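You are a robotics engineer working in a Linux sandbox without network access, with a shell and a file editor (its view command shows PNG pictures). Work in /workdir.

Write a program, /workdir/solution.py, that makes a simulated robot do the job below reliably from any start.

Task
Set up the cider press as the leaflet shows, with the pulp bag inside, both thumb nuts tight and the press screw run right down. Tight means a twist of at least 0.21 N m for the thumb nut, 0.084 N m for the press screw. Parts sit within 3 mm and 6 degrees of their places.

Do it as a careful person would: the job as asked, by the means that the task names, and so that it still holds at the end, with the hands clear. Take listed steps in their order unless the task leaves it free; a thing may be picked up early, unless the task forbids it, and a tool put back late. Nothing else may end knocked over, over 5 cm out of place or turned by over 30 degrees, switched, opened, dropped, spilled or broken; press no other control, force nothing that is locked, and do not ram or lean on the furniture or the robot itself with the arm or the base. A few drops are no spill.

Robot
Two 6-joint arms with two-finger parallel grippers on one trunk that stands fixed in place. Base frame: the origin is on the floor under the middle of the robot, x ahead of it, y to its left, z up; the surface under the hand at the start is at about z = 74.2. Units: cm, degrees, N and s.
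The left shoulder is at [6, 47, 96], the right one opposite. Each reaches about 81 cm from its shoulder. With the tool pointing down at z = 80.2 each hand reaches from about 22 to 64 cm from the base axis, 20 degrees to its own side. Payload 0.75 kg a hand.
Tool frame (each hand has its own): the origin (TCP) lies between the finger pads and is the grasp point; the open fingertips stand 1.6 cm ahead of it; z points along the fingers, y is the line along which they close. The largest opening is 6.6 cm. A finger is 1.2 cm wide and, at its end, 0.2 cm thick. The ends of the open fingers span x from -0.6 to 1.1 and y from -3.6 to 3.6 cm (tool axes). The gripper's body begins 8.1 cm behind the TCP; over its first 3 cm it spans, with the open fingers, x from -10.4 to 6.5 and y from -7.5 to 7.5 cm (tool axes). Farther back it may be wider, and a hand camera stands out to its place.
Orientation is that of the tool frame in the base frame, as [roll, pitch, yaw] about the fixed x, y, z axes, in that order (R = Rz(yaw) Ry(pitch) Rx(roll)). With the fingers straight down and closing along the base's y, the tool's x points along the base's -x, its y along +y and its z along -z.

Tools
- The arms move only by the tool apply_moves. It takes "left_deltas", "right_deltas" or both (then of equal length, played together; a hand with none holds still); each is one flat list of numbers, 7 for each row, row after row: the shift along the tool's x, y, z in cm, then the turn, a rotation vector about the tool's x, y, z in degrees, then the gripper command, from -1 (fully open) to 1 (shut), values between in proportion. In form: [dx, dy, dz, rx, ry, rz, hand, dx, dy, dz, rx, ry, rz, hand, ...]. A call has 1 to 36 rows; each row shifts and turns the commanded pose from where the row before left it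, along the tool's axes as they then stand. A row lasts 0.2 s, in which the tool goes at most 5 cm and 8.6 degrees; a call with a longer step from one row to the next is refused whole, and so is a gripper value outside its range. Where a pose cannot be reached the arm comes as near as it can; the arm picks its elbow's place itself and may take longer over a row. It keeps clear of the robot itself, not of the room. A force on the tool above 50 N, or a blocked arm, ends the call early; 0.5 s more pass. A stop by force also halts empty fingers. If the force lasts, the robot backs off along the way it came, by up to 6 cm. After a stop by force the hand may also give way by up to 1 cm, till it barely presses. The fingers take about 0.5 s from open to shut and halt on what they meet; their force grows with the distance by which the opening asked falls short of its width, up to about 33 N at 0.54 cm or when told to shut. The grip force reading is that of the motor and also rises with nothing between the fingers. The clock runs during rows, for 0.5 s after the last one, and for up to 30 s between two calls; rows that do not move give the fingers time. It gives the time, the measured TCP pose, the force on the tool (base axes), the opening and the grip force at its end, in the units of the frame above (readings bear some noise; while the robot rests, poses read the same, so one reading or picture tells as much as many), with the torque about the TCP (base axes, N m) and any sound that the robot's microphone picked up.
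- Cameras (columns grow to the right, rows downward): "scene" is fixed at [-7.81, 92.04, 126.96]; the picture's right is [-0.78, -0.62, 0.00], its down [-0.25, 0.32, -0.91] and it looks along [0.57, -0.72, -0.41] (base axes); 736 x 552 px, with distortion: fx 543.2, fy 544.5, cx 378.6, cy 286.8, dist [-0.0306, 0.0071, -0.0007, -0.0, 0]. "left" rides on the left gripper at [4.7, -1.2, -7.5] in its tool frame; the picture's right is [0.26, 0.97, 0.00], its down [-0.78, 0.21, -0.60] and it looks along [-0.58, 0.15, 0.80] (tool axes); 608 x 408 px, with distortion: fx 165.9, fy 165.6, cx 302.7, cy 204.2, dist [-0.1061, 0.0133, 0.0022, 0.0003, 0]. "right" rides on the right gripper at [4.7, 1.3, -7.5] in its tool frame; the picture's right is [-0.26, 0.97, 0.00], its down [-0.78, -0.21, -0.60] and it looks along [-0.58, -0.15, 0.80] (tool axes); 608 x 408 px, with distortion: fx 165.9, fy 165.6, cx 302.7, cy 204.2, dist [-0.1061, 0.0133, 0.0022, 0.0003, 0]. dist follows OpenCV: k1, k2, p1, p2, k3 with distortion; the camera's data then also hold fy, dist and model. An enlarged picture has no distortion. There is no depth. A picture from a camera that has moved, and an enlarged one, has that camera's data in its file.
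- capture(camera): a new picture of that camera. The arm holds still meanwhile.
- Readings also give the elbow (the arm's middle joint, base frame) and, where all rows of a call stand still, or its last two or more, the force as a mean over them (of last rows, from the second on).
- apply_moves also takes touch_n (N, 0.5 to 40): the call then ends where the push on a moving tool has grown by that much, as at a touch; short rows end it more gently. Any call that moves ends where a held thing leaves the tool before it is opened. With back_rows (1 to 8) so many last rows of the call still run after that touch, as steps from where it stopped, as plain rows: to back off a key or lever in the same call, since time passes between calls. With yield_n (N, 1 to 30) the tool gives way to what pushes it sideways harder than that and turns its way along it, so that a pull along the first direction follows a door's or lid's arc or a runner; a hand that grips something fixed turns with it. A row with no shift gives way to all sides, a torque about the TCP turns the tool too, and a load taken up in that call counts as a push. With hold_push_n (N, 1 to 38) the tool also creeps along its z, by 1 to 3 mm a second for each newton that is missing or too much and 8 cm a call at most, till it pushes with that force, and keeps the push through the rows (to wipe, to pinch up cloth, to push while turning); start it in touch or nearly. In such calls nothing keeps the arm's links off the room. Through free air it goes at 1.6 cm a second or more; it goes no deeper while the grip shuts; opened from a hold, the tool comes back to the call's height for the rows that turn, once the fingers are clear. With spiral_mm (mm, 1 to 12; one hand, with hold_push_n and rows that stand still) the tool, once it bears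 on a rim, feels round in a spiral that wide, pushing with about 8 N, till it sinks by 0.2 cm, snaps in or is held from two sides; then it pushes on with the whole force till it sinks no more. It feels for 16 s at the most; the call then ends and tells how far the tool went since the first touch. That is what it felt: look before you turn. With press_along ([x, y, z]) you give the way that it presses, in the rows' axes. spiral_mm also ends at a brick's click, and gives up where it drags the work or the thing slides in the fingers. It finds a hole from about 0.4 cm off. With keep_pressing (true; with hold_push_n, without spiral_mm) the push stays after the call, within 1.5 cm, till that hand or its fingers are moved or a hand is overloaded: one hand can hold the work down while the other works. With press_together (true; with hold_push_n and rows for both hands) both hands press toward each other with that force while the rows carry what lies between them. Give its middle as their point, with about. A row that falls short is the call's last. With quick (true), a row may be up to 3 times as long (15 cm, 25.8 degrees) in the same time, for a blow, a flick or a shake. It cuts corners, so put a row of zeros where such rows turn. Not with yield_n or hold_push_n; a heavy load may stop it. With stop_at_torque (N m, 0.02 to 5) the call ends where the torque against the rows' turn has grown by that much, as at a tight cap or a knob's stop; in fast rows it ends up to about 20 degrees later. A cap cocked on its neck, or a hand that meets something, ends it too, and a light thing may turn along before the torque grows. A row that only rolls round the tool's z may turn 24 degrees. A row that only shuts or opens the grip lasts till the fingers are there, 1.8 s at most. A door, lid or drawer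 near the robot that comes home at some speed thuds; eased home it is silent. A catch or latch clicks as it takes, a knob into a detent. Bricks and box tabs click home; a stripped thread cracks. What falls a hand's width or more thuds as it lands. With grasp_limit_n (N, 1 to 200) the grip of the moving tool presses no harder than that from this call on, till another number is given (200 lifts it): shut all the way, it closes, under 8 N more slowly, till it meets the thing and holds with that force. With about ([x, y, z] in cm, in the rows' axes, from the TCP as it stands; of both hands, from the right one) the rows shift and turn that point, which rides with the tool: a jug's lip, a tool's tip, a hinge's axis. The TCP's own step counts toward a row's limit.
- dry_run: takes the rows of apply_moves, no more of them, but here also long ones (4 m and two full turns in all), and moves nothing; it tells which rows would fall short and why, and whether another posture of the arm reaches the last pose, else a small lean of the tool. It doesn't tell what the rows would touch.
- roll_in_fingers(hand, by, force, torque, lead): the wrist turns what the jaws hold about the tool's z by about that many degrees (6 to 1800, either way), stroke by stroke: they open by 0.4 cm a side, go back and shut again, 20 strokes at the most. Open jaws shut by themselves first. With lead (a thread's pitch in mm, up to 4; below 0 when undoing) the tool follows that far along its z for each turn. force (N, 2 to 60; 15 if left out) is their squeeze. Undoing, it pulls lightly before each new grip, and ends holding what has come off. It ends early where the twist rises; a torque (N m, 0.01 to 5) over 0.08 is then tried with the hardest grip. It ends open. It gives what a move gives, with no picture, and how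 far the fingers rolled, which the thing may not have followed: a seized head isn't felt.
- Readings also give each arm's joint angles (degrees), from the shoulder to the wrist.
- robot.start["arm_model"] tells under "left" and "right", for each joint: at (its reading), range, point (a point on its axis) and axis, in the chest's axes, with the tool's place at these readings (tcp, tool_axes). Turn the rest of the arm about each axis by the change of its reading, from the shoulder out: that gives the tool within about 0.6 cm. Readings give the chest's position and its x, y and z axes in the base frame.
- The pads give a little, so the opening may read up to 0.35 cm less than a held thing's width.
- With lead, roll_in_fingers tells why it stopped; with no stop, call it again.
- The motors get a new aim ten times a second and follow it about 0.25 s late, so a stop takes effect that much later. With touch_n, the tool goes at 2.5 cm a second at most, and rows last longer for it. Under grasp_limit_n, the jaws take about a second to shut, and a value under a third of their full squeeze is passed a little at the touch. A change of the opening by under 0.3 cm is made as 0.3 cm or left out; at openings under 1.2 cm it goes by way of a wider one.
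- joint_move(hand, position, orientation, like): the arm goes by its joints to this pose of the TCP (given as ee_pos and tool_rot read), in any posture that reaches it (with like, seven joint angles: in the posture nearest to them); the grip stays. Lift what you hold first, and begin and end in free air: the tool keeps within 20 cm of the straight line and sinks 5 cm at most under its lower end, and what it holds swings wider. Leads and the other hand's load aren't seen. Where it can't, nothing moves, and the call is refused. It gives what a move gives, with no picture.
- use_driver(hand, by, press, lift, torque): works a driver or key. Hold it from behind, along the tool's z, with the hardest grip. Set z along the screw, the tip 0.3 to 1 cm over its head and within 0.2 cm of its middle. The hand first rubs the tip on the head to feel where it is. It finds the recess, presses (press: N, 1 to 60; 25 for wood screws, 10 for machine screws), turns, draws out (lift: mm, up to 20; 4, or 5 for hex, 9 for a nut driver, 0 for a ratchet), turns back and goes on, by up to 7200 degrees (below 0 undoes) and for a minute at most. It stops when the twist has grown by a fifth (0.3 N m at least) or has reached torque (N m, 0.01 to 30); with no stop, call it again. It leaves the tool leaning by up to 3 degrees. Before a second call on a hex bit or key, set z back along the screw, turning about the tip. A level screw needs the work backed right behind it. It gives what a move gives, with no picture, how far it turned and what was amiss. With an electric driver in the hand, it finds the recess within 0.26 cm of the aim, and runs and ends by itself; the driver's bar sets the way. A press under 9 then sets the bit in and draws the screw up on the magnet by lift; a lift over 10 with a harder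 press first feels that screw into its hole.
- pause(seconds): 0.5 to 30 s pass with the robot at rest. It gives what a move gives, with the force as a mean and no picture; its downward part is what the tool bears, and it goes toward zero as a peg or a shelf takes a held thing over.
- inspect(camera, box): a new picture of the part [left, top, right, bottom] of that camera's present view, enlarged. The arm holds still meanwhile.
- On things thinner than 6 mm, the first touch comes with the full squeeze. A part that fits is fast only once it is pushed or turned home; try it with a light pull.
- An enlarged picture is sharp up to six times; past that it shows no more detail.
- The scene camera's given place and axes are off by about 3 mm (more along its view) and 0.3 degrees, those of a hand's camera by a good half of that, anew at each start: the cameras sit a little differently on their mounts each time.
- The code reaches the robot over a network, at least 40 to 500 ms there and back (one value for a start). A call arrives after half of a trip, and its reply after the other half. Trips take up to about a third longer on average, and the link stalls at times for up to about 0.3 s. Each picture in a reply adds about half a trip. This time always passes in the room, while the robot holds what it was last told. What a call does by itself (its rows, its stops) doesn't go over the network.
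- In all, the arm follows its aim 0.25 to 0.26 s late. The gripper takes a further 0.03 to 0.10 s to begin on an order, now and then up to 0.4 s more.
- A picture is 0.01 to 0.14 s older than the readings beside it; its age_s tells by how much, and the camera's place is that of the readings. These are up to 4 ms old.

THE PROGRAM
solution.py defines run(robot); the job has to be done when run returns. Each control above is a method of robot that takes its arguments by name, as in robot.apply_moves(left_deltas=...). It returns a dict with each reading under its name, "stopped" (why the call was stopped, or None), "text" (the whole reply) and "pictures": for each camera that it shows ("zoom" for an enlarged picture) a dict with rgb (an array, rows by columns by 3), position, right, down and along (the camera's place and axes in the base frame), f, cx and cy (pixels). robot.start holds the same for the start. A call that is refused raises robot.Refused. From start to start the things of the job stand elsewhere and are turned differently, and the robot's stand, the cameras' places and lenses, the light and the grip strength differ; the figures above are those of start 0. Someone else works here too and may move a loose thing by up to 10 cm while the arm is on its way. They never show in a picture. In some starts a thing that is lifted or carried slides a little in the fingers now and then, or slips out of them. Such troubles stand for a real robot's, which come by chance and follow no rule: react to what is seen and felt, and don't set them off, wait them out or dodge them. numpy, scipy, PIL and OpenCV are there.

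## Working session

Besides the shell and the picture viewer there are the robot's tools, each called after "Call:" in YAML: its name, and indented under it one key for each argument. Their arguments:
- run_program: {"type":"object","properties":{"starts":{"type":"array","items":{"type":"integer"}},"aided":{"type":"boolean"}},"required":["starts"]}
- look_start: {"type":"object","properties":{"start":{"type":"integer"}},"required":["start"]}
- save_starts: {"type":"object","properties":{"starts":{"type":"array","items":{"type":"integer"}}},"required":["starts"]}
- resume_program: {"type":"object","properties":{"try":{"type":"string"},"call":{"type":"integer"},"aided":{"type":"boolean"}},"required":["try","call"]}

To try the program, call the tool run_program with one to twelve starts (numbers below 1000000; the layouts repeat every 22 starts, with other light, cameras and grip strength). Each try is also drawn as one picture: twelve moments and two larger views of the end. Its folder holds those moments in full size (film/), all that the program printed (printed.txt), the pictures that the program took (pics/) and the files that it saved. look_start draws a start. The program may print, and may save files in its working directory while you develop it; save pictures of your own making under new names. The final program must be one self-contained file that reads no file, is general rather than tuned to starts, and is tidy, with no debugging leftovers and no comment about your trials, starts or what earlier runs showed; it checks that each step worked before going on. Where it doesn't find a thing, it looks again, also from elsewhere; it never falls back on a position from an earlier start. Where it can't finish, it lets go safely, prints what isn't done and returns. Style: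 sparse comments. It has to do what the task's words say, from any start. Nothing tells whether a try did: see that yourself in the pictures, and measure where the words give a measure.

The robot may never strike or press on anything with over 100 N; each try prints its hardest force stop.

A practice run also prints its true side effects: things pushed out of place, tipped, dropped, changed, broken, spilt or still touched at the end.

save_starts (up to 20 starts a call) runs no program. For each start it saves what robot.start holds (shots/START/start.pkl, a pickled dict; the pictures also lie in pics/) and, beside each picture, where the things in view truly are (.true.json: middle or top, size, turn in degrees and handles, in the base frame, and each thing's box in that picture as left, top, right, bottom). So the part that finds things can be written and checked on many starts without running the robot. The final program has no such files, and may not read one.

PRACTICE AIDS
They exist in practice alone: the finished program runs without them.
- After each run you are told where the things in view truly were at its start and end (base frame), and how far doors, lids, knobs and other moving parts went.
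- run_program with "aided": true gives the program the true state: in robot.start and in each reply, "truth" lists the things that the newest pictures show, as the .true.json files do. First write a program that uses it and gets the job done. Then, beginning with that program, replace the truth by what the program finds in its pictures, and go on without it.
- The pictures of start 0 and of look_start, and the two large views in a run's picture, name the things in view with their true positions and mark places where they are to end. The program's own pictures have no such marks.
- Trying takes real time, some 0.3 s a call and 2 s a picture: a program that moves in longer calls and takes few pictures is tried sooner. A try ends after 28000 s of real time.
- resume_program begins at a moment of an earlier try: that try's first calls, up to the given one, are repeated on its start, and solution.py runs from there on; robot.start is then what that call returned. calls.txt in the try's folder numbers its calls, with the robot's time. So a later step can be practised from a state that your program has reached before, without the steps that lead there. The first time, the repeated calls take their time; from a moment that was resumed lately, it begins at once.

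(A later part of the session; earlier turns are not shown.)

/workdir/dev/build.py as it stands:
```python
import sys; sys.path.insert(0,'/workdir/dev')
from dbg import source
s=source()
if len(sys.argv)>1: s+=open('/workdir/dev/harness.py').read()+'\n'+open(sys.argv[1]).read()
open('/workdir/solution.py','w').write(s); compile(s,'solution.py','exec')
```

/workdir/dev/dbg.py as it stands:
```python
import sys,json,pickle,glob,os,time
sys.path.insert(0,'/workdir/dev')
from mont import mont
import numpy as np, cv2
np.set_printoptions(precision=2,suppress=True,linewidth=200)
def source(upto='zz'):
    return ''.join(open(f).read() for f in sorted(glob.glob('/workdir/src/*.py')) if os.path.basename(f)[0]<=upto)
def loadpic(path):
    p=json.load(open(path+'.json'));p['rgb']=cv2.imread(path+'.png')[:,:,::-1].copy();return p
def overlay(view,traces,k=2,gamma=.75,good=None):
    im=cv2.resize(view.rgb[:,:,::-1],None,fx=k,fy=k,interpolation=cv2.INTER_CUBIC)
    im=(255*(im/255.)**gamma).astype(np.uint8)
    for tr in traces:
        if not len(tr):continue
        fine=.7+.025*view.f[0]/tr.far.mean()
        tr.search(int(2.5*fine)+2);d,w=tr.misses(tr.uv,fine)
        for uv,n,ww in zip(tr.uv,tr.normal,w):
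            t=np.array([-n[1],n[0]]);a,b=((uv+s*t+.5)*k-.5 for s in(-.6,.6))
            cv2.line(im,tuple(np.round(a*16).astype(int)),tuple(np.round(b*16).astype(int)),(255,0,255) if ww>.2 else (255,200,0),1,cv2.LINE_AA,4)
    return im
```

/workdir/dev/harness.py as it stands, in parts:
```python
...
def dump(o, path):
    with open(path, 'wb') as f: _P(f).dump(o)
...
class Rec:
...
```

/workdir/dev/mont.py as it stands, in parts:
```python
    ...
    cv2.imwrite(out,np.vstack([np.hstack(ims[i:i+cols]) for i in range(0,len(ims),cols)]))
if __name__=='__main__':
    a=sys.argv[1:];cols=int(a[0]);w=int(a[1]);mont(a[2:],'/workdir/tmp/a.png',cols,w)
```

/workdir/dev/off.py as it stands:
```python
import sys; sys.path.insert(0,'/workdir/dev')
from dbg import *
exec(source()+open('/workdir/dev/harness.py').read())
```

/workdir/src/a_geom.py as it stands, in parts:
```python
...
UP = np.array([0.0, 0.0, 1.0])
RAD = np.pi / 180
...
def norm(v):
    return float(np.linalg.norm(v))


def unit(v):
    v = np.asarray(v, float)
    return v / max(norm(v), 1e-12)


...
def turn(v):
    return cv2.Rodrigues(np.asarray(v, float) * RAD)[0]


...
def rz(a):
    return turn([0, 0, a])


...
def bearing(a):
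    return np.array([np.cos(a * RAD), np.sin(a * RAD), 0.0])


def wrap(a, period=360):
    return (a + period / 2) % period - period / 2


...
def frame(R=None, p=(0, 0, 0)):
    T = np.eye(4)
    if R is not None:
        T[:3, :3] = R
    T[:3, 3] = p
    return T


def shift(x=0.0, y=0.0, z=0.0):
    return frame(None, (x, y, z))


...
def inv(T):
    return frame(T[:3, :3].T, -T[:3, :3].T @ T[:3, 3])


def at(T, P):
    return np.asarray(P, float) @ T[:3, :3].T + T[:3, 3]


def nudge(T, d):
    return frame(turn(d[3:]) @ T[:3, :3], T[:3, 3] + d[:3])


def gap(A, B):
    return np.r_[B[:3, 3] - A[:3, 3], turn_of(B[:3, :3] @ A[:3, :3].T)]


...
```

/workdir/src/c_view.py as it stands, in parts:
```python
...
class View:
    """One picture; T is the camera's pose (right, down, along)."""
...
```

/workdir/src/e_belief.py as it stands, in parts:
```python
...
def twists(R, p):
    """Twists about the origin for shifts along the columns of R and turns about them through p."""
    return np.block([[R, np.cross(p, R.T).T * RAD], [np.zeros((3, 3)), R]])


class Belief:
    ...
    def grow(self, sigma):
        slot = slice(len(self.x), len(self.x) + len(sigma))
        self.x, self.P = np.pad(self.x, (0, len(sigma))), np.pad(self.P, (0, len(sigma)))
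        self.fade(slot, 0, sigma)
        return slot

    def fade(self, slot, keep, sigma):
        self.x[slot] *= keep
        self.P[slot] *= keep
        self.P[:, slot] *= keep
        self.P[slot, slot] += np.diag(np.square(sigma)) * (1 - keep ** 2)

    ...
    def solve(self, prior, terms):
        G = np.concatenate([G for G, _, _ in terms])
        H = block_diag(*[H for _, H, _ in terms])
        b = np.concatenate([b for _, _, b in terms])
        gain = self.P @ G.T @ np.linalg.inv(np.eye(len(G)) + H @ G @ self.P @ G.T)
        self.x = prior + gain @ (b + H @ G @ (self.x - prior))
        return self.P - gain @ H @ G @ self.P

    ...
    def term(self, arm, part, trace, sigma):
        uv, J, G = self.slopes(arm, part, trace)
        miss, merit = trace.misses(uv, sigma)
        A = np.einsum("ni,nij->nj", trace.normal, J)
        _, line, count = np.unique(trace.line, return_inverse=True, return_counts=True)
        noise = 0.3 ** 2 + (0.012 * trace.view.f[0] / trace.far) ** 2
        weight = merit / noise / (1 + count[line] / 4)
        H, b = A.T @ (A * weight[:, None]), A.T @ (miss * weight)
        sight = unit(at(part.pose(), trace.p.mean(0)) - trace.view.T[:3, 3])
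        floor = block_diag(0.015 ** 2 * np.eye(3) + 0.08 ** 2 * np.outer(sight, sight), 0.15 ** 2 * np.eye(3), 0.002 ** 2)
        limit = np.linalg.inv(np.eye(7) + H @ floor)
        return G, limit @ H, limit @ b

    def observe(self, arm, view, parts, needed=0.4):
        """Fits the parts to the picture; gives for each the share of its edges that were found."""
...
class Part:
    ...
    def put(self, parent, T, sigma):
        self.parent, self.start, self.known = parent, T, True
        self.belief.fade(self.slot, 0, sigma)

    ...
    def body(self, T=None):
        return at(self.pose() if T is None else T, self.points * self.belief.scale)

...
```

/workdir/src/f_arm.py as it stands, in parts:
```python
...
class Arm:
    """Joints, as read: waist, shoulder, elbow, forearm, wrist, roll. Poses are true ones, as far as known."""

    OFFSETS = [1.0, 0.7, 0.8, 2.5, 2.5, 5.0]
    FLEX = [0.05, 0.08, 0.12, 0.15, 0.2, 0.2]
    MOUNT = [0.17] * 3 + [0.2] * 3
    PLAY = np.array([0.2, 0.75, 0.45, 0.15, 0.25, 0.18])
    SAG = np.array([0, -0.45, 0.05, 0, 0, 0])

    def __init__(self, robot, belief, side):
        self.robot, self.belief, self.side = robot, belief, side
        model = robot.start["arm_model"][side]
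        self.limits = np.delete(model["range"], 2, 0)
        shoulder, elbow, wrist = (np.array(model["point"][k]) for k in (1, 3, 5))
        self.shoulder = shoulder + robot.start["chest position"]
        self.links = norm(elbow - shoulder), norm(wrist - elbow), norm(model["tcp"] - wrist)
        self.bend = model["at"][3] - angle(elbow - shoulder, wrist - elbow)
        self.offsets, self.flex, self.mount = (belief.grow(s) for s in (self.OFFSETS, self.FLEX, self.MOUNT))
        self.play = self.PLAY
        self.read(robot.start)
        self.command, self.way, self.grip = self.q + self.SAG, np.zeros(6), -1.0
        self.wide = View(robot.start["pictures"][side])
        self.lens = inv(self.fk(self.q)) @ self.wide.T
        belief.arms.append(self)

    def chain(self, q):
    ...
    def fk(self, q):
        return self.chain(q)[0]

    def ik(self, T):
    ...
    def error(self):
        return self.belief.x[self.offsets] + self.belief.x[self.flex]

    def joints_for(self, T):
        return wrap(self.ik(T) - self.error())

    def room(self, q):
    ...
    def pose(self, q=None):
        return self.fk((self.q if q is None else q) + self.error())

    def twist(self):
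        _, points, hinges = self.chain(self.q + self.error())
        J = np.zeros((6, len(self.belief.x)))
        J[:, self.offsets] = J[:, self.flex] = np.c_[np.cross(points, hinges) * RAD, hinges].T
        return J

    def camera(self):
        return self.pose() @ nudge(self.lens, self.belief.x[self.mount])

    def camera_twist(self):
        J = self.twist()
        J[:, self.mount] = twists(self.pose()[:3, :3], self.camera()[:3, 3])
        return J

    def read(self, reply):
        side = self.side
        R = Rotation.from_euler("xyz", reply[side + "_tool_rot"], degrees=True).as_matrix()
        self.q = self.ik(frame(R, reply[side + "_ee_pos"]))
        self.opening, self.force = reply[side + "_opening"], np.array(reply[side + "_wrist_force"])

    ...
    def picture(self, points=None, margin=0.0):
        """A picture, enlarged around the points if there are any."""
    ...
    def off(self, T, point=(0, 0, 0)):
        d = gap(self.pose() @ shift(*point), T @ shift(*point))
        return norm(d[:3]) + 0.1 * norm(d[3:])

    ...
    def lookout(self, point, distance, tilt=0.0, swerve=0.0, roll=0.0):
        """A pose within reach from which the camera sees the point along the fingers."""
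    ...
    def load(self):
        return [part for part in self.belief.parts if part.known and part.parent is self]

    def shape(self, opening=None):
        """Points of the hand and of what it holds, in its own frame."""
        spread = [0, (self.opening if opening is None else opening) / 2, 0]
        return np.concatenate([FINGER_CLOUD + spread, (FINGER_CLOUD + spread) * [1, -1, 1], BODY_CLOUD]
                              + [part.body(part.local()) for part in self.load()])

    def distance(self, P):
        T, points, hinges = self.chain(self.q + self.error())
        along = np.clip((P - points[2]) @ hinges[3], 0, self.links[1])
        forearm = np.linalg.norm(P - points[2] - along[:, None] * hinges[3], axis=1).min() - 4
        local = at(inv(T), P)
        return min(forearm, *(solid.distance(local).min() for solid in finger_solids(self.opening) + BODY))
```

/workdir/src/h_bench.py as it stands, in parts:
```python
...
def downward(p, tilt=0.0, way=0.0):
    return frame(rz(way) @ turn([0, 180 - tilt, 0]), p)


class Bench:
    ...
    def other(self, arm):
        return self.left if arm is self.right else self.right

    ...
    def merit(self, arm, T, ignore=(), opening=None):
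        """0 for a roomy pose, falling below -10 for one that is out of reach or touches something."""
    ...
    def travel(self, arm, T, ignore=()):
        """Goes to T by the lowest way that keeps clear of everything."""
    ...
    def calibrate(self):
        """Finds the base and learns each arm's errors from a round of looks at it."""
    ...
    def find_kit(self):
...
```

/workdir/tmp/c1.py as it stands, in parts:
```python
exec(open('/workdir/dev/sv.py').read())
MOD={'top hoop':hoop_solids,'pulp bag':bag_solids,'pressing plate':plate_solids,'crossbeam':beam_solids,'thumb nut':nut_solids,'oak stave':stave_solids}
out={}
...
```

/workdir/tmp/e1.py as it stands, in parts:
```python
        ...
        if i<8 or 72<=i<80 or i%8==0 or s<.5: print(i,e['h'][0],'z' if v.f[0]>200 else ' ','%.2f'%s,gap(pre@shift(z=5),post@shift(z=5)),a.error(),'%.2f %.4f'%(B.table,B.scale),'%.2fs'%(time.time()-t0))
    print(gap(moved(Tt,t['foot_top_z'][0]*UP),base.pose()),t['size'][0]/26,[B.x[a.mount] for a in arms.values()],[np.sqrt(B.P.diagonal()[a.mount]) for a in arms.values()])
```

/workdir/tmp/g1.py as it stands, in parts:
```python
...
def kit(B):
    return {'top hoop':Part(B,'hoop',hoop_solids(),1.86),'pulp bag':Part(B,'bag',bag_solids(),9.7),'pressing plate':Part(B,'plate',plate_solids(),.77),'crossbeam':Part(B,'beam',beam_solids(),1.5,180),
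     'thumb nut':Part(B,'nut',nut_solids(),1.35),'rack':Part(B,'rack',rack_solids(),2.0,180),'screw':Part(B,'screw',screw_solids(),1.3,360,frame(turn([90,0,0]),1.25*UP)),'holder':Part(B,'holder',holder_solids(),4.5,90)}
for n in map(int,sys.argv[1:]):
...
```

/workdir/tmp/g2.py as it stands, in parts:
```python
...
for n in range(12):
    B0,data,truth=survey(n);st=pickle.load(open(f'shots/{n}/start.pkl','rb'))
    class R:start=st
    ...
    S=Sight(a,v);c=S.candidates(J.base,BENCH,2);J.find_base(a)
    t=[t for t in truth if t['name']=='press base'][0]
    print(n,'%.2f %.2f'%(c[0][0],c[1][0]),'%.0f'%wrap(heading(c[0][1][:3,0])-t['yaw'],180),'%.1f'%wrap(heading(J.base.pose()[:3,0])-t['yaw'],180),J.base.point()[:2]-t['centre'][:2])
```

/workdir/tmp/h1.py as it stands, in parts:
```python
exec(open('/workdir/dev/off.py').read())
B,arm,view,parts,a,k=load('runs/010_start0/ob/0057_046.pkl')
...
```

```bash
cd /workdir; cat > tmp/k1.py <<'E'
exec(open('/workdir/dev/off.py').read())
import pickle
log=lambda *a:None
def truthof(n):
    seen={}
    for c in ['scene','left','right']:
        for t in json.load(open(f'shots/{n}/pics/000_{c}.true.json'))['things']: seen[(t['name'],tuple(t['centre']))]=t
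    return list(seen.values())
def world(n):
    st=pickle.load(open(f'shots/{n}/start.pkl','rb'))
    class R:start=st
    J=Bench(R);tr=truthof(n);b=[t for t in tr if t['name']=='press base'][0]
    s=b['size'][0]/26;J.belief.x[:2]=b['foot_top_z'][0],s;J.belief.P[0,0]=.03**2;J.belief.P[1,1]=.002**2
    st=list(J.staves);nuts=list(J.nuts)
    for t in tr:
        p={'press base':J.base,'top hoop':J.hoop,'pressing plate':J.plate,'crossbeam':J.beam}.get(t['name']) or (st.pop() if t['name']=='oak stave' else nuts.pop() if t['name']=='thumb nut' else None)
        if p is None:continue
        T=frame(rz(t['yaw']),[*t['centre'][:2],t['foot_top_z'][0]-J.table])
        if p is J.base:T=T@shift(y=.72*s)
        p.put(None,T,[.04,.04,.02,.03,.03,.3])
    return J
if __name__=='__main__':
  for d in sys.argv[1:]:
    n=int(d.split('start')[1]);J=world(n);B=J.belief
    files=sorted(glob.glob(d+'/pics/*.json'));out=[]
    pics=[]
    for f in files:
        p=loadpic(f[:-5]);v=View(p)
        if 'scene' in f:continue
        if 'zoom' in f:
            side=min((J.left,J.right),key=lambda a:norm(a.ik(v.T@inv(a.lens))[3:4])+0*1) 
        pics.append((f,p))
    # sides from calls.txt
    calls=[l for l in open(d+'/replies.txt') if l.startswith('#') and ('capture' in l or 'inspect' in l)]
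    pics=[x for x in pics if 'zoom' in x[0]]
    zs=[l for l in calls if 'inspect' in l];print(len(pics),len(zs))
    obs=sorted(glob.glob(d+'/ob/*.pkl'));seen=set()
    last=load(obs[-1])[0]
    for a,b in zip(B.arms,last.arms):B.x[a.offsets]=last.x[b.offsets];B.x[a.mount]=last.x[b.mount]
    items=[]
    for o in obs:
        B0,arm,view,parts,_,_=load(o);key=tuple(arm.q.round(2))
        if key in seen:continue
        seen.add(key);items.append((os.path.basename(o)[:4],arm.side,arm.q,view.pic))
    wide=[l for l in calls if 'capture' in l][1:]
    print(d,len(items),len(wide),[os.path.basename(f) for f in files][-30:])
E
python3 tmp/k1.py runs/010_start0; cat runs/010_start0/calls.txt | sed -n 30,50p | cut -c1-100
```

```text
20 20
runs/010_start0 21 8 ['000_scene.json', '003_left.json', '006_zoom.json', '008_zoom.json', '011_zoom.json', '013_zoom.json', '016_zoom.json', '018_zoom.json', '021_zoom.json', '026_zoom.json', '028_zoom.json', '031_zoom.json', '033_zoom.json', '036_zoom.json', '038_zoom.json', '041_zoom.json', '045_right.json', '047_right.json', '050_right.json', '052_right.json', '056_left.json', '058_left.json', '061_left.json', '063_left.json', '066_zoom.json', '068_zoom.json', '071_zoom.json', '073_zoom.json', '076_zoom.json', '078_zoom.json']
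30 54.6 s apply_moves
31 54.8 s inspect
32 58.6 s apply_moves
33 58.8 s inspect
34 63.4 s apply_moves
35 66.1 s apply_moves
36 66.3 s capture
37 68.6 s apply_moves
38 68.8 s capture
39 71.5 s apply_moves
40 71.6 s capture
41 73.8 s apply_moves
42 74.0 s capture
43 75.9 s apply_moves
44 78.6 s apply_moves
45 78.8 s capture
46 81.0 s apply_moves
47 81.2 s capture
48 84.1 s apply_moves
49 84.2 s capture
50 86.5 s apply_moves
```

```bash
cd /workdir; python3 - <<'E'
s=open('tmp/k1.py').read()
s=s[:s.index("if __name__")]+'''
if __name__=='__main__':
  for d in sys.argv[1:]:
    n=int(d.split('start')[1]);J=world(n);B=J.belief
    zs=['left' if "'left'" in l else 'right' for l in open(d+'/replies.txt') if l.startswith('#') and 'inspect' in l]
    last=load(sorted(glob.glob(d+'/ob/*.pkl'))[-1])[0]
    for a,b in zip(B.arms,last.arms):
        B.x[a.offsets]=last.x[b.offsets];B.x[a.mount]=last.x[b.mount];B.fade(a.offsets,1,[0]*6)
        B.P[a.offsets,a.offsets]=np.diag([.7,.01,.01,.01,.01,.01])**2;B.P[a.mount,a.mount]=0
    out=[];x0,P0=B.x.copy(),B.P.copy()
    for f in sorted(glob.glob(d+'/pics/*.json')):
        if 'scene' in f:continue
        v=View(loadpic(f[:-5]));side=zs.pop(0) if 'zoom' in f else 'left' if 'left' in f else 'right'
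        arm=getattr(J,side);o=J.other(arm);o.q=o.joints_for(downward([26,.75*o.shoulder[1],108]))
        arm.q=arm.ik(v.T@inv(arm.lens));read=v.T.copy()
        B.x,B.P=x0.copy(),P0.copy();B.fade(arm.flex,0,[.5,.7,.7,.7,.7,.5])
        parts=[p for p in B.parts if p.known and p.name!='stave']
        r=B.observe(arm,v,parts,.5);good={p.name:round(s,2) for p,s in r.items() if s>.5}
        if not good:continue
        x0[arm.offsets.start]=B.x[arm.offsets][0]
        G=twists(np.eye(3),-arm.camera()[:3,3])@arm.camera_twist()
        out.append((side,arm.q,arm.lens,arm.camera(),G@B.P@G.T,good,f))
    dump((J,out),'tmp/kin_%d.pkl'%n);print(d,len(out))
'''
open('tmp/k1.py','w').write(s)
E
time (python3 tmp/k1.py runs/010_start0 runs/010_start2 & python3 tmp/k1.py runs/010_start5 runs/010_start9; wait)
cat > tmp/k2.py <<'E'
exec(open('/workdir/dev/off.py').read())
from scipy.optimize import least_squares
def torque(arm,q):
    T,pts,hs=arm.chain(q);ms=[(.5*(pts[1]+pts[2]),.8),(.5*(pts[2]+pts[3]),.6),(at(T,[0,0,-12]),.8)]
    return np.array([sum(np.cross(p-pts[j],-UP*m*9.8)@hs[j]/100 for k,(p,m) in enumerate(ms) if k>=[0,0,1,2,2,2][j]) for j in range(6)])
def cam(arm,q,lens,x,opt):
    e=x[:6].copy();k=12;links=arm.links;W=np.eye(4)
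    for o in opt:
        if o=='sag':e[[1,2,4]]+=x[k:k+3]*torque(arm,q)[[1,2,4]]/[6,3,.5];k+=3
        if o=='tilt':W=frame(None,arm.shoulder)@frame(turn([x[k],x[k+1],0]))@frame(None,-arm.shoulder)@W;k+=2
        if o=='len':arm.links=tuple(np.array(links)+x[k:k+3]);k+=3
        if o=='pos':W=shift(*x[k:k+3])@W;k+=3
        if o=='gain':e+=x[k:k+6]*(q-[0,20,70,0,70,0])/60;k+=6
    T=W@arm.fk(q+e)@nudge(lens,x[6:12]);arm.links=links;return T
N=dict(sag=3,tilt=2,len=3,pos=3,gain=6)
for n in (0,2,5,9):
    J,out=load('tmp/kin_%d.pkl'%n)
    for arm in (J.left,J.right):
        D=[o for o in out if o[0]==arm.side];Ls=[np.linalg.cholesky(np.linalg.inv(o[4]+np.diag([.03]*3+[.05]*3)**2)).T for o in D]
        line='%d %s n=%d'%(n,arm.side[0],len(D))
        for opt in ((),('sag',),('tilt',),('len',),('pos',),('gain',),('tilt','pos')):
            m=sum(N[o] for o in opt);pri=np.r_[[5]*6,[.2]*3,[.25]*3,[1.5]*m]
            f=lambda x:np.r_[np.concatenate([L@gap(cam(arm,o[1],o[2],x,opt),o[3]) for o,L in zip(D,Ls)]),x/pri]
            r=least_squares(f,np.zeros(12+m),loss='soft_l1',f_scale=3)
            line+='\n    %s %.0f %s'%(opt,2*r.cost,r.x[12:] if opt else r.x)
        print(line)
E
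python3 tmp/k2.py
```

```text
Traceback (most recent call last):
  File "/workdir/tmp/k1.py", line 44, in <module>
    dump((J,out),'tmp/kin_%d.pkl'%n);print(d,len(out))
    ~~~~^^^^^^^^^^^^^^^^^^^^^^^^^^^^
  File "<string>", line 1193, in dump
AttributeError: Can't get local object 'world.<locals>.R'
Traceback (most recent call last):
  File "/workdir/tmp/k1.py", line 44, in <module>
    dump((J,out),'tmp/kin_%d.pkl'%n);print(d,len(out))
    ~~~~^^^^^^^^^^^^^^^^^^^^^^^^^^^^
  File "<string>", line 1193, in dump
AttributeError: Can't get local object 'world.<locals>.R'

real	0m14.928s
user	0m29.050s
sys	0m0.342s
Traceback (most recent call last):
  File "/workdir/tmp/k2.py", line 17, in <module>
    J,out=load('tmp/kin_%d.pkl'%n)
          ~~~~^^^^^^^^^^^^^^^^^^^^
  File "<string>", line 1195, in load
EOFError: Ran out of input
```

```bash
cd /workdir; sed -i "s/    class R:start=st/    import types;R=types.SimpleNamespace(start=st,is_robot=True)/" tmp/k1.py; export OMP_NUM_THREADS=1 OPENBLAS_NUM_THREADS=1; (python3 tmp/k1.py runs/010_start0 runs/010_start2 & python3 tmp/k1.py runs/010_start5 runs/010_start9; wait) | grep -v '^#'; python3 tmp/k2.py
```

```text
runs/010_start0 28
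runs/010_start2 33
runs/010_start5 33
runs/010_start9 34
0 l n=16
    () 376 [-1.61  0.36 -0.56  5.22  1.81  1.64  0.02 -0.13  0.38 -0.35 -0.24  0.02]
    ('sag',) 355 [ 0.02  2.71 -0.19]
    ('tilt',) 275 [-0.13 -1.14]
    ('len',) 368 [0.05 0.06 0.42]
    ('pos',) 226 [ 0.7  -0.07 -0.3 ]
    ('gain',) 232 [-0.72 -0.49 -0.17  0.61  0.2  -0.04]
    ('tilt', 'pos') 158 [ 0.18 -0.67  0.63 -0.08 -0.27]
0 r n=12
    () 201 [ 0.83  0.05  0.57 -1.24 -2.77 -0.22  0.01  0.19 -0.49  0.07 -0.16 -0.02]
    ('sag',) 169 [ 0.78 -1.61  0.04]
    ('tilt',) 181 [-0.38 -0.11]
    ('len',) 185 [ 0.2  -0.36 -0.44]
    ('pos',) 147 [-0.58 -0.21  0.73]
    ('gain',) 142 [0.42 0.87 0.15 0.27 0.23 0.17]
    ('tilt', 'pos') 128 [-0.19 -0.27 -0.57 -0.22  0.72]
2 l n=18
    () 247 [-0.85 -0.28  0.46  1.24 -1.83  0.2  -0.    0.08 -0.47  0.09 -0.11 -0.01]
    ('sag',) 230 [ 0.06 -1.61  0.11]
    ('tilt',) 209 [0.15 0.47]
    ('len',) 230 [ 0.16 -0.2  -0.41]
    ('pos',) 117 [-0.47 -0.    0.35]
    ('gain',) 153 [ 0.52  0.54  0.32 -0.13 -0.04  0.16]
    ('tilt', 'pos') 107 [ 0.02  0.25 -0.42 -0.01  0.35]
2 r n=15
    () 526 [-0.39 -0.83  1.15  3.34 -4.01  2.31  0.11 -0.24 -0.65 -0.21  0.16  0.04]
    ('sag',) 456 [ 0.72 -5.12  0.62]
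    ('tilt',) 425 [-0.9   1.06]
    ('len',) 512 [-0.11 -0.01 -0.68]
    ('pos',) 406 [-0.89 -0.16  0.43]
    ('gain',) 395 [ 0.25  0.44  0.   -0.94  0.02  0.03]
    ('tilt', 'pos') 327 [-0.81  0.96 -0.79 -0.07  0.59]
5 l n=17
    () 272 [ 1.14 -0.21 -0.48 -2.13  2.29  5.15 -0.08  0.23  0.04  0.19  0.02 -0.01]
    ('sag',) 270 [-0.07  0.29  0.03]
    ('tilt',) 270 [ 0.01 -0.12]
    ('len',) 261 [-0.13  0.23  0.  ]
    ('pos',) 141 [ 0.57  0.11 -0.04]
    ('gain',) 233 [-0.43 -0.36 -0.18  0.08 -0.   -0.23]
    ('tilt', 'pos') 141 [ 0.04 -0.    0.57  0.1  -0.04]
5 r n=16
    () 277 [-0.6   0.85 -1.14 -0.12  2.69 -1.83  0.08  0.18 -0.06 -0.08 -0.26 -0.02]
    ('sag',) 265 [-0.05  0.45  0.17]
    ('tilt',) 179 [ 0.03 -0.7 ]
    ('len',) 274 [ 0.09  0.03 -0.03]
    ('pos',) 247 [0.3  0.   0.21]
    ('gain',) 206 [ 0.13  0.07 -0.03  0.64 -0.32  0.1 ]
    ('tilt', 'pos') 159 [-0.02 -0.65  0.26 -0.05  0.13]
9 l n=19
    () 378 [ 1.88 -0.38 -0.27 -4.27  2.29  3.78  0.03  0.19 -0.12  0.24 -0.03 -0.02]
    ('sag',) 371 [ 0.16  0.76 -0.32]
    ('tilt',) 378 [ 0.02 -0.03]
    ('len',) 371 [-0.14  0.1  -0.18]
    ('pos',) 266 [0.47 0.23 0.15]
    ('gain',) 321 [-0.32 -0.32 -0.27  0.07  0.13 -0.33]
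    ('tilt', 'pos') 265 [-0.02  0.06  0.48  0.23  0.14]
9 r n=15
    () 180 [-1.15 -0.35  0.37  3.27 -0.49 -1.15  0.   -0.22 -0.09 -0.18 -0.28  0.02]
    ('sag',) 162 [0.4 0.5 0.1]
    ('tilt',) 163 [-0.39  0.08]
    ('len',) 172 [-0.12 -0.03 -0.13]
    ('pos',) 121 [ 0.08 -0.37  0.21]
    ('gain',) 120 [ 0.48  0.4   0.02  0.05 -0.12 -0.03]
    ('tilt', 'pos') 115 [-0.14 -0.06  0.09 -0.35  0.19]
```

```bash
cd /workdir; cat > tmp/k3.py <<'E'
exec(open('/workdir/dev/off.py').read())
def torque(arm,q):
    T,pts,hs=arm.chain(q);ms=[(.5*(pts[1]+pts[2]),.8),(.5*(pts[2]+pts[3]),.6),(at(T,[0,0,-12]),.8)]
    return np.array([sum(np.cross(p-pts[j],-UP*m*9.8)@hs[j]/100 for k,(p,m) in enumerate(ms) if k>=[0,0,1,2,2,2][j]) for j in range(6)])
def cols(arm,q,lens):
    T,pts,hs=arm.chain(q);C=T@lens;c=C[:3,3]
    rot=lambda h,p:np.r_[np.cross(h,c-p)*RAD,h];tra=lambda d:np.r_[d,0,0,0]
    Jq=np.array([rot(h,p) for h,p in zip(hs,pts)]);tq=torque(arm,q)
    up=unit(pts[2]-pts[1]);fo=hs[3];E=np.eye(3)
    G=dict(off=Jq,mpos=[tra(T[:3,k]) for k in range(3)],mrot=[rot(T[:3,k],c) for k in range(3)],
      pos=[tra(e) for e in E],tilt=[rot(e,pts[0]) for e in E[:2]],j3=[rot(up,pts[1])],
      len=[tra(up),tra(fo)],rad=[tra(bearing(q[0]))],side=[tra(hs[1])],
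      sag=[Jq[j]*tq[j]/s for j,s in((1,6),(2,3),(4,.5))],sag3=[Jq[3]*tq[3]/.5],
      gain=Jq*((q-[0,20,70,0,70,0])/60)[:,None],harm=np.r_[Jq*np.sin(q*RAD)[:,None],Jq*np.cos(q*RAD)[:,None]],
      harm2=np.r_[Jq*np.sin(2*q*RAD)[:,None],Jq*np.cos(2*q*RAD)[:,None]],
      wpos=[tra(hs[4]),tra(np.cross(hs[4],fo))],skew=[rot(np.cross(hs[4],fo),pts[4]),rot(np.cross(hs[4],hs[5]),pts[4]),rot(np.cross(hs[1],UP),pts[1]),rot(np.cross(hs[2],fo),pts[2])],
      hpos=[tra(np.cross(hs[4],hs[5])),tra(hs[4])],bl=[Jq[4]*np.sign(tq[4]),Jq[3]*np.sign(tq[3])])
    return {k:np.array(v).T for k,v in G.items()},C,Jq.T
from scipy.optimize import least_squares,minimize
DATA=[]
for n in (0,2,5,9):
    J,out=load('tmp/kin_%d.pkl'%n)
    for arm in (J.left,J.right):
        D=[o for o in out if o[0]==arm.side];e=J.belief.x[arm.offsets]
        rows=[]
        for o in D:
            G,C,Jq=cols(arm,o[1]+e,o[2]);rows.append((G,gap(C,o[3])+Jq@e,o[4],Jq,o))
        DATA.append((n,arm.side,rows))
names=list(DATA[0][2][0][0])
def nll(sig,flex,verbose=False):
    tot=0
    for n,side,rows in DATA:
        A=np.concatenate([np.concatenate([G[k]*sig[k] for k in sig],1) for G,*_ in rows]);y=np.concatenate([r[1] for r in rows])
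        Rn=block_diag(*[r[2]*flex[6]**2+r[3]@np.diag(flex[:6]**2)@r[3].T+1e-5*np.eye(6) for r in rows])
        S=A@A.T+Rn;w=np.linalg.solve(S,y);tot+=y@w+np.linalg.slogdet(S)[1]
        if verbose:
            x=A.T@w;k=0;line=''
            for name in sig:
                m=rows[0][0][name].shape[1];line+=' %s %s'%(name,x[k:k+m]*sig[name]);k+=m
            print(n,side[0],line)
            if verbose==2:
                res=(y-A@x).reshape(-1,6)
                for r,e in zip(rows,res):
                    if np.abs(e[:3]).max()>.25:print('     ',r[4][6][-14:],r[4][1].round(0),e,r[4][5])
    return tot
def opt(keys):
    base=dict(off=3.,mpos=.2,mrot=.2)
    def f(z,v=False):return nll({**base,**dict(zip(keys,np.exp(z[7:])))},np.exp(z[:7]),v)
    r=minimize(f,np.log([.1]*6+[1]+[.3]*len(keys)),method='L-BFGS-B',options=dict(maxiter=25));return r,f
if __name__=='__main__':
    have=[]
    for rd in range(3):
        res={k:opt(have+[k])[0] for k in names[3:] if k not in have}
        if rd==0:print('none %.0f'%opt([])[0].fun)
        print({k:round(r.fun) for k,r in sorted(res.items(),key=lambda kv:kv[1].fun)})
        k=min(res,key=lambda k:res[k].fun);have.append(k);print(have,np.exp(res[k].x))
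    r,f=opt(have);f(r.x,2)
E
export OMP_NUM_THREADS=1 OPENBLAS_NUM_THREADS=1; time python3 tmp/k3.py
```

```text
none -1164
{'pos': -1277, 'harm2': -1222, 'harm': -1221, 'gain': -1219, 'tilt': -1182, 'sag3': -1180, 'side': -1171, 'bl': -1168, 'j3': -1168, 'wpos': -1167, 'skew': -1167, 'sag': -1164, 'rad': -1164, 'hpos': -1164, 'len': -1164}
['pos'] [0.   0.1  0.   0.08 0.11 0.2  1.62 0.32]
{'tilt': -1353, 'harm2': -1310, 'harm': -1307, 'sag3': -1307, 'gain': -1305, 'len': -1298, 'hpos': -1290, 'rad': -1284, 'j3': -1281, 'bl': -1280, 'skew': -1280, 'wpos': -1279, 'sag': -1278, 'side': -1278}
['pos', 'tilt'] [0.02 0.04 0.   0.   0.08 0.16 1.72 0.36 0.41]
{'harm2': -1370, 'harm': -1368, 'gain': -1367, 'len': -1366, 'bl': -1361, 'sag3': -1360, 'side': -1360, 'rad': -1359, 'sag': -1358, 'hpos': -1357, 'skew': -1357, 'j3': -1355, 'wpos': -1353}
['pos', 'tilt', 'harm2'] [0.02 0.03 0.   0.   0.07 0.13 1.7  0.32 0.38 0.07]
0 l  off [-1.78  0.14  0.28  5.05  1.52  1.31] mpos [ 0.15 -0.    0.04] mrot [-0.2  -0.28  0.  ] pos [ 0.52 -0.09 -0.22] tilt [ 0.24 -0.52] harm2 [-0.01  0.    0.04  0.07 -0.   -0.01 -0.1   0.03 -0.   -0.01  0.01 -0.01]
      /068_zoom.json [-14.  20.  93.  -6.  52.   1.] [ 0.34 -0.36 -0.1   1.06  0.53 -0.97] {'plate': 0.8}
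      /071_zoom.json [ 9. 33. 68. -6. 65.  0.] [-0.25  0.03  0.44 -0.15 -0.38  0.23] {'hoop': 0.88}
0 r  off [ 0.67  0.61  0.11 -1.16 -2.83 -0.29] mpos [-0.03  0.15 -0.16] mrot [ 0.02 -0.1  -0.01] pos [-0.42 -0.11  0.44] tilt [-0.06 -0.21] harm2 [ 0.03  0.05  0.04  0.01 -0.01  0.06 -0.05 -0.07 -0.   -0.01 -0.   -0.  ]
      047_right.json [ 45.  19.  70. -18.  76.  50.] [-0.1  -0.15  0.29 -0.05  0.09  0.17] {'base': 0.88}
      050_right.json [13. -2. 98. -5. 64. 17.] [-0.3  -0.26  0.31 -0.12 -0.26 -0.01] {'base': 0.84}
      /073_zoom.json [26. 46. 48.  2. 68. -1.] [ 0.26  0.51 -0.82 -0.4   0.19  0.44] {'base': 0.88}
2 l  off [-0.57 -0.08  0.14  1.28 -1.84  0.46] mpos [-0.05  0.02 -0.19] mrot [ 0.08 -0.15  0.  ] pos [-0.39  0.01  0.33] tilt [0.01 0.19] harm2 [ 0.03  0.02 -0.04 -0.04  0.01  0.02  0.02  0.01  0.02 -0.    0.01 -0.  ]
      /008_zoom.json [-39.   8.  85.   0.  61.  23.] [ 0.14 -0.   -0.29 -0.18  0.02 -0.05] {'base': 0.78, 'nut': 0.77}
      /069_zoom.json [ 16.  15. 103.  -2.  53.   1.] [ 0.35  0.18 -0.2  -0.45  0.89  0.32] {'plate': 0.94}
      /074_zoom.json [-15.  -7. 117.  -2.  61.   2.] [ 0.37  0.21 -0.36  0.31  0.38 -0.07] {'plate': 0.68}
2 r  off [-0.87 -1.63  0.66  3.37 -3.84  1.86] mpos [-0.   -0.19 -0.29] mrot [-0.17  0.12  0.02] pos [-0.61  0.02  0.34] tilt [-0.63  0.95] harm2 [-0.01  0.08  0.03 -0.11  0.03  0.05  0.02 -0.03  0.07  0.1  -0.02  0.02]
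      000_right.json [52. 18. 69. -0. 94. 52.] [-0.37  0.15 -0.13  0.02 -0.56 -0.09] {'base': 0.87, 'plate': 0.79, 'beam': 0.95, 'nut': 0.94}
      /029_zoom.json [ 53.  38.  39.  -4.  73. -26.] [ 0.37 -0.22  0.05  0.36  0.91 -0.19] {'base': 0.73}
      /031_zoom.json [ 72.  44.  43. -36.  71. -42.] [-0.3   0.08 -0.07 -0.27 -0.38 -0.34] {'base': 0.89}
      /034_zoom.json [ 35.  47.  37.  27.  74. -32.] [ 0.39  0.63 -0.68  0.4  -0.03  0.52] {'hoop': 0.72, 'plate': 0.95}
      /039_zoom.json [47. 44. 36. -2. 79. 88.] [-0.11  0.04  0.31 -0.38  0.06 -0.03] {'base': 0.89, 'nut': 0.75}
      050_right.json [ 16.  -2.  98. -10.  64.  15.] [ 0.71  0.28 -0.43  0.06 -0.29  0.56] {'base': 0.82}
      /083_zoom.json [ 40. -12. 112.  -3.  73.  -5.] [ 0.32  0.45 -0.61 -0.19  0.16  0.81] {'nut': 0.93}
      /099_zoom.json [  4.   1. 112.  28.  78. -50.] [ 0.51  0.04 -0.93  0.37  1.22 -0.08] {'beam': 0.78}
      /104_zoom.json [ 15.  41.  62.  27.  77. -29.] [ 0.37  1.71 -1.31  0.39 -0.09  1.02] {'base': 0.77}
5 l  off [ 0.67 -0.69  0.17 -2.15  2.17  4.66] mpos [-0.02  0.21 -0.02] mrot [0.09 0.   0.  ] pos [ 0.55  0.1  -0.05] tilt [ 0.03 -0.01] harm2 [ 0.01  0.01  0.01  0.02  0.02 -0.03 -0.02 -0.01  0.05 -0.   -0.   -0.03]
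      /062_left.json [-15.  -2.  99.   9.  57. -22.] [-0.47  0.15  0.68 -0.56 -0.89  0.69] {'hoop': 0.98}
      /069_zoom.json [-34.  12. 108.   2.  46.  -3.] [ 0.32 -0.27 -0.37  0.54  0.6  -0.09] {'base': 0.95, 'plate': 0.85}
      /077_zoom.json [-60.  20. 104.   3.  42.  -3.] [-0.03  0.21  0.28 -0.67  0.25  1.61] {'nut': 0.89}
5 r  off [-0.38  0.82 -0.49 -0.04  2.35 -1.54] mpos [0.06 0.07 0.03] mrot [-0.12 -0.17 -0.01] pos [0.18 0.   0.17] tilt [-0.   -0.55] harm2 [ 0.05  0.   -0.01  0.02  0.03  0.05 -0.01  0.02 -0.03  0.    0.06 -0.02]
      053_right.json [ 17. -23. 116.  -2.  78.  19.] [-0.37 -0.18 -0.1   0.26 -0.33 -0.29] {'base': 0.93}
      /092_zoom.json [ 59.  21.  98. -34.  59.  39.] [-0.35 -0.29  0.57  0.3  -0.05  0.12] {'base': 0.82}
      /094_zoom.json [ 15.  23.  97.  35.  59. -39.] [-0.14 -0.45 -0.11  0.58  0.36 -0.82] {'base': 0.93}
      /099_zoom.json [-14.  -4. 119.  31.  71. -51.] [-0.5  -0.22 -0.03  0.1  -0.14 -0.57] {'base': 0.87}
      /104_zoom.json [  4.  28.  84.  33.  64. -33.] [-0.45 -0.1  -0.11  0.14  0.46 -0.21] {'base': 0.77}
9 l  off [ 1.48 -0.91  0.48 -4.24  2.01  3.37] mpos [ 0.14  0.13 -0.07] mrot [ 0.15 -0.05  0.  ] pos [0.44 0.13 0.15] tilt [0.   0.12] harm2 [-0.06  0.01  0.09  0.01 -0.01 -0.08  0.05  0.02  0.04  0.02  0.03 -0.06]
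      /068_zoom.json [-32.  16. 102.   5.  48.  -2.] [ 0.22 -0.35 -0.08  0.65  0.45 -0.28] {'plate': 0.86, 'nut': 0.99}
      /073_zoom.json [ 22.  -8. 119.   3.  54.   0.] [-0.36 -0.01 -0.01 -0.37 -0.21  0.21] {'hoop': 0.94}
      /076_zoom.json [-29.  35.  59.   5.  73.  -3.] [-0.07  0.68  0.38 -0.79  0.6   1.32] {'base': 0.67, 'hoop': 0.95}
9 r  off [-0.97 -0.41  0.43  3.35 -0.6  -0.98] mpos [-0.03 -0.12  0.06] mrot [-0.1  -0.19  0.  ] pos [ 0.08 -0.31  0.14] tilt [-0.07 -0.09] harm2 [ 0.06  0.05  0.01  0.01  0.03 -0.01 -0.03 -0.02  0.01 -0.04  0.01 -0.01]
      050_right.json [15. -1. 98. -9. 60. 17.] [-0.33 -0.26  0.27 -0.04 -0.67  0.15] {'base': 0.73}
      052_right.json [ 18. -22. 115.  -6.  82.  19.] [-0.35 -0.2   0.12  0.11 -0.25 -0.14] {'base': 0.94, 'nut': 1.0}
      /086_zoom.json [ 15.  -5. 106.  -3.  69.  -2.] [-0.45 -0.27  0.28 -0.44 -0.89  0.4 ] {'base': 0.81}
      /088_zoom.json [ 16. -13. 113.  -3.  68.  -2.] [-0.06 -0.02 -0.28  0.02 -0.07 -0.08] {'base': 1.0}
      /106_zoom.json [-18.   2. 112.  28.  73. -47.] [-0.5  -0.31 -0.39  0.71  0.32 -0.7 ] {'base': 0.88}
real	0m55.928s
user	0m53.831s
sys	0m0.126s
```

```bash
cd /workdir; python3 - <<'E'
s=open('src/f_arm.py').read()
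s=s.replace('''    MOUNT = [0.17] * 3 + [0.2] * 3
''','''    MOUNT = [0.17] * 3 + [0.2] * 3
    FOOT = [0.35] * 3 + [0.4, 0.4, 0]
''')
s=s.replace('''        self.offsets, self.flex, self.mount = (belief.grow(s) for s in (self.OFFSETS, self.FLEX, self.MOUNT))
''','''        self.offsets, self.flex, self.mount, self.foot = map(belief.grow, (self.OFFSETS, self.FLEX, self.MOUNT, self.FOOT))
''')
s=s.replace('''    def joints_for(self, T):
        return wrap(self.ik(T) - self.error())
''','''    def seat(self):
        return nudge(shift(*self.shoulder), self.belief.x[self.foot]) @ shift(*-self.shoulder)

    def joints_for(self, T):
        return wrap(self.ik(inv(self.seat()) @ T) - self.error())
''')
s=s.replace("        return self.fk((self.q if q is None else q) + self.error())","        return self.seat() @ self.fk((self.q if q is None else q) + self.error())")
s=s.replace('''np.c_[np.cross(points, hinges) * RAD, hinges].T
''','''np.c_[np.cross(points, hinges) * RAD, hinges].T
        J[:, self.foot] = twists(np.eye(3), self.shoulder)
''')
s=s.replace('''        T, points, hinges = self.chain(self.q + self.error())
        along''','''        T, points, hinges = self.chain(self.q + self.error())
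        P = at(inv(self.seat()), P)
        along''')
s=s.replace("FLEX = [0.05, 0.08, 0.12, 0.15, 0.2, 0.2]","FLEX = [0.04, 0.08, 0.08, 0.12, 0.16, 0.2]")
open('src/f_arm.py','w').write(s)
s=open('src/e_belief.py').read()
s=s.replace("0.015 ** 2 * np.eye(3) + 0.08 ** 2 * np.outer(sight, sight), 0.15 ** 2 * np.eye(3), 0.002 ** 2","0.02 ** 2 * np.eye(3) + 0.12 ** 2 * np.outer(sight, sight), 0.25 ** 2 * np.eye(3), 0.002 ** 2")
open('src/e_belief.py','w').write(s)
E
cat > dev/m_a.py <<'E'
def run(robot):
    robot=Rec(robot);J=Bench(robot)
    try:
        J.calibrate();log('CAL',J.left.error(),J.right.error(),J.table,J.scale)
        dump(J,'cp_%04d_cal.pkl'%Rec.n)
        J.find_kit();cv2.imwrite('top.png',J.top[::-1,::-1]*255)
        log('KIT',J.belief.x[J.left.foot],J.belief.x[J.right.foot],J.table,J.scale)
        dump(J,'cp_%04d_kit.pkl'%Rec.n)
        data=[]
        for part in(J.screw,J.rack,J.holder,J.bag):
            arm=J.left if part is J.bag else J.right
            if part.known:
                for tilt,sw,d in((12,0,0),(35,-60,0),(35,60,0),(50,0,0)):
                    T=arm.lookout(part.body().mean(0),32 if part is J.rack else 24,tilt,sw)
                    if J.merit(arm,T)<-5:continue
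                    J.travel(arm,T);data.append((part.name,arm.side,arm.picture(part.body(),14).pic,arm.q))
        dump((J,data),'views.pkl')
    except Trouble as e:log('TROUBLE',e);print('TROUBLE',e)
E
python3 dev/build.py dev/m_a.py; grep "approached" runs/010_start9/replies.txt | cut -c1-400; grep -E "^#7[5-9] " runs/010_start9/log.txt | cut -c1-220; python3 -c "
import pickle;d=pickle.load(open('shots/9/start.pkl','rb'));print(d['arm_model']['right']['range'])"
```

```text
right hand out of reach, approached as far as the arm can: row 24 (row 24: joint 2 at its end (1 is at the shoulder); short by 2.1 cm and 0.0 degrees)
right hand out of reach, approached as far as the arm can: row 10 (row 10: joint 2 at its end (1 is at the shoulder); short by 1.2 cm and 0.0 degrees)
#75 t136 mv r 12 [ 25.69 -35.41 105.73] err [-0.34 -0.17  0.36] dq [ 13.14 -50.15  34.44  -0.23  27.8   32.64] qerr [ 0.2  -1.26  0.28 -0.16  0.2   0.22] F [2. 0. 0.] 
#76 t142   ! apply_moves right hand out of reach, approached as far as the arm can: row 24 (row 24: joint 2 at its end (1 is at the shoulder); short by 2.1 cm and 0.0 degrees)
#76 t142 mv r 26 [51.82 -6.19 85.89] err [ 0.26 -0.1   3.54] dq [ 29.64  99.9  -78.9  -75.41  -3.42  19.88] qerr [-0.3  -4.87  2.69  0.45  0.29 -3.17] F [-2. -4.  1.] 
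#77 t142   ob 41 r f609 screw 0.56 [ 0.19  0.28 -0.09  0.84 -0.48  0.25]
#79 t154   ! apply_moves right hand out of reach, approached as far as the arm can: row 10 (row 10: joint 2 at its end (1 is at the shoulder); short by 1.2 cm and 0.0 degrees)
#79 t154 mv r 48 [ 63.91 -31.14  83.28] err [-0.42 -0.25  3.19] dq [ -63.04    6.68   -1.84  150.39   -0.19 -100.54] qerr [-0.3  -6.81  7.87  0.4  -0.42 -0.82] F [-5.  1.  2.] 
[[-175.0, 175.0], [-104.0, 70.0], [0.0, 0.0], [2.0, 178.0], [-175.0, 175.0], [-105.0, 126.0], [-175.0, 175.0]]
```

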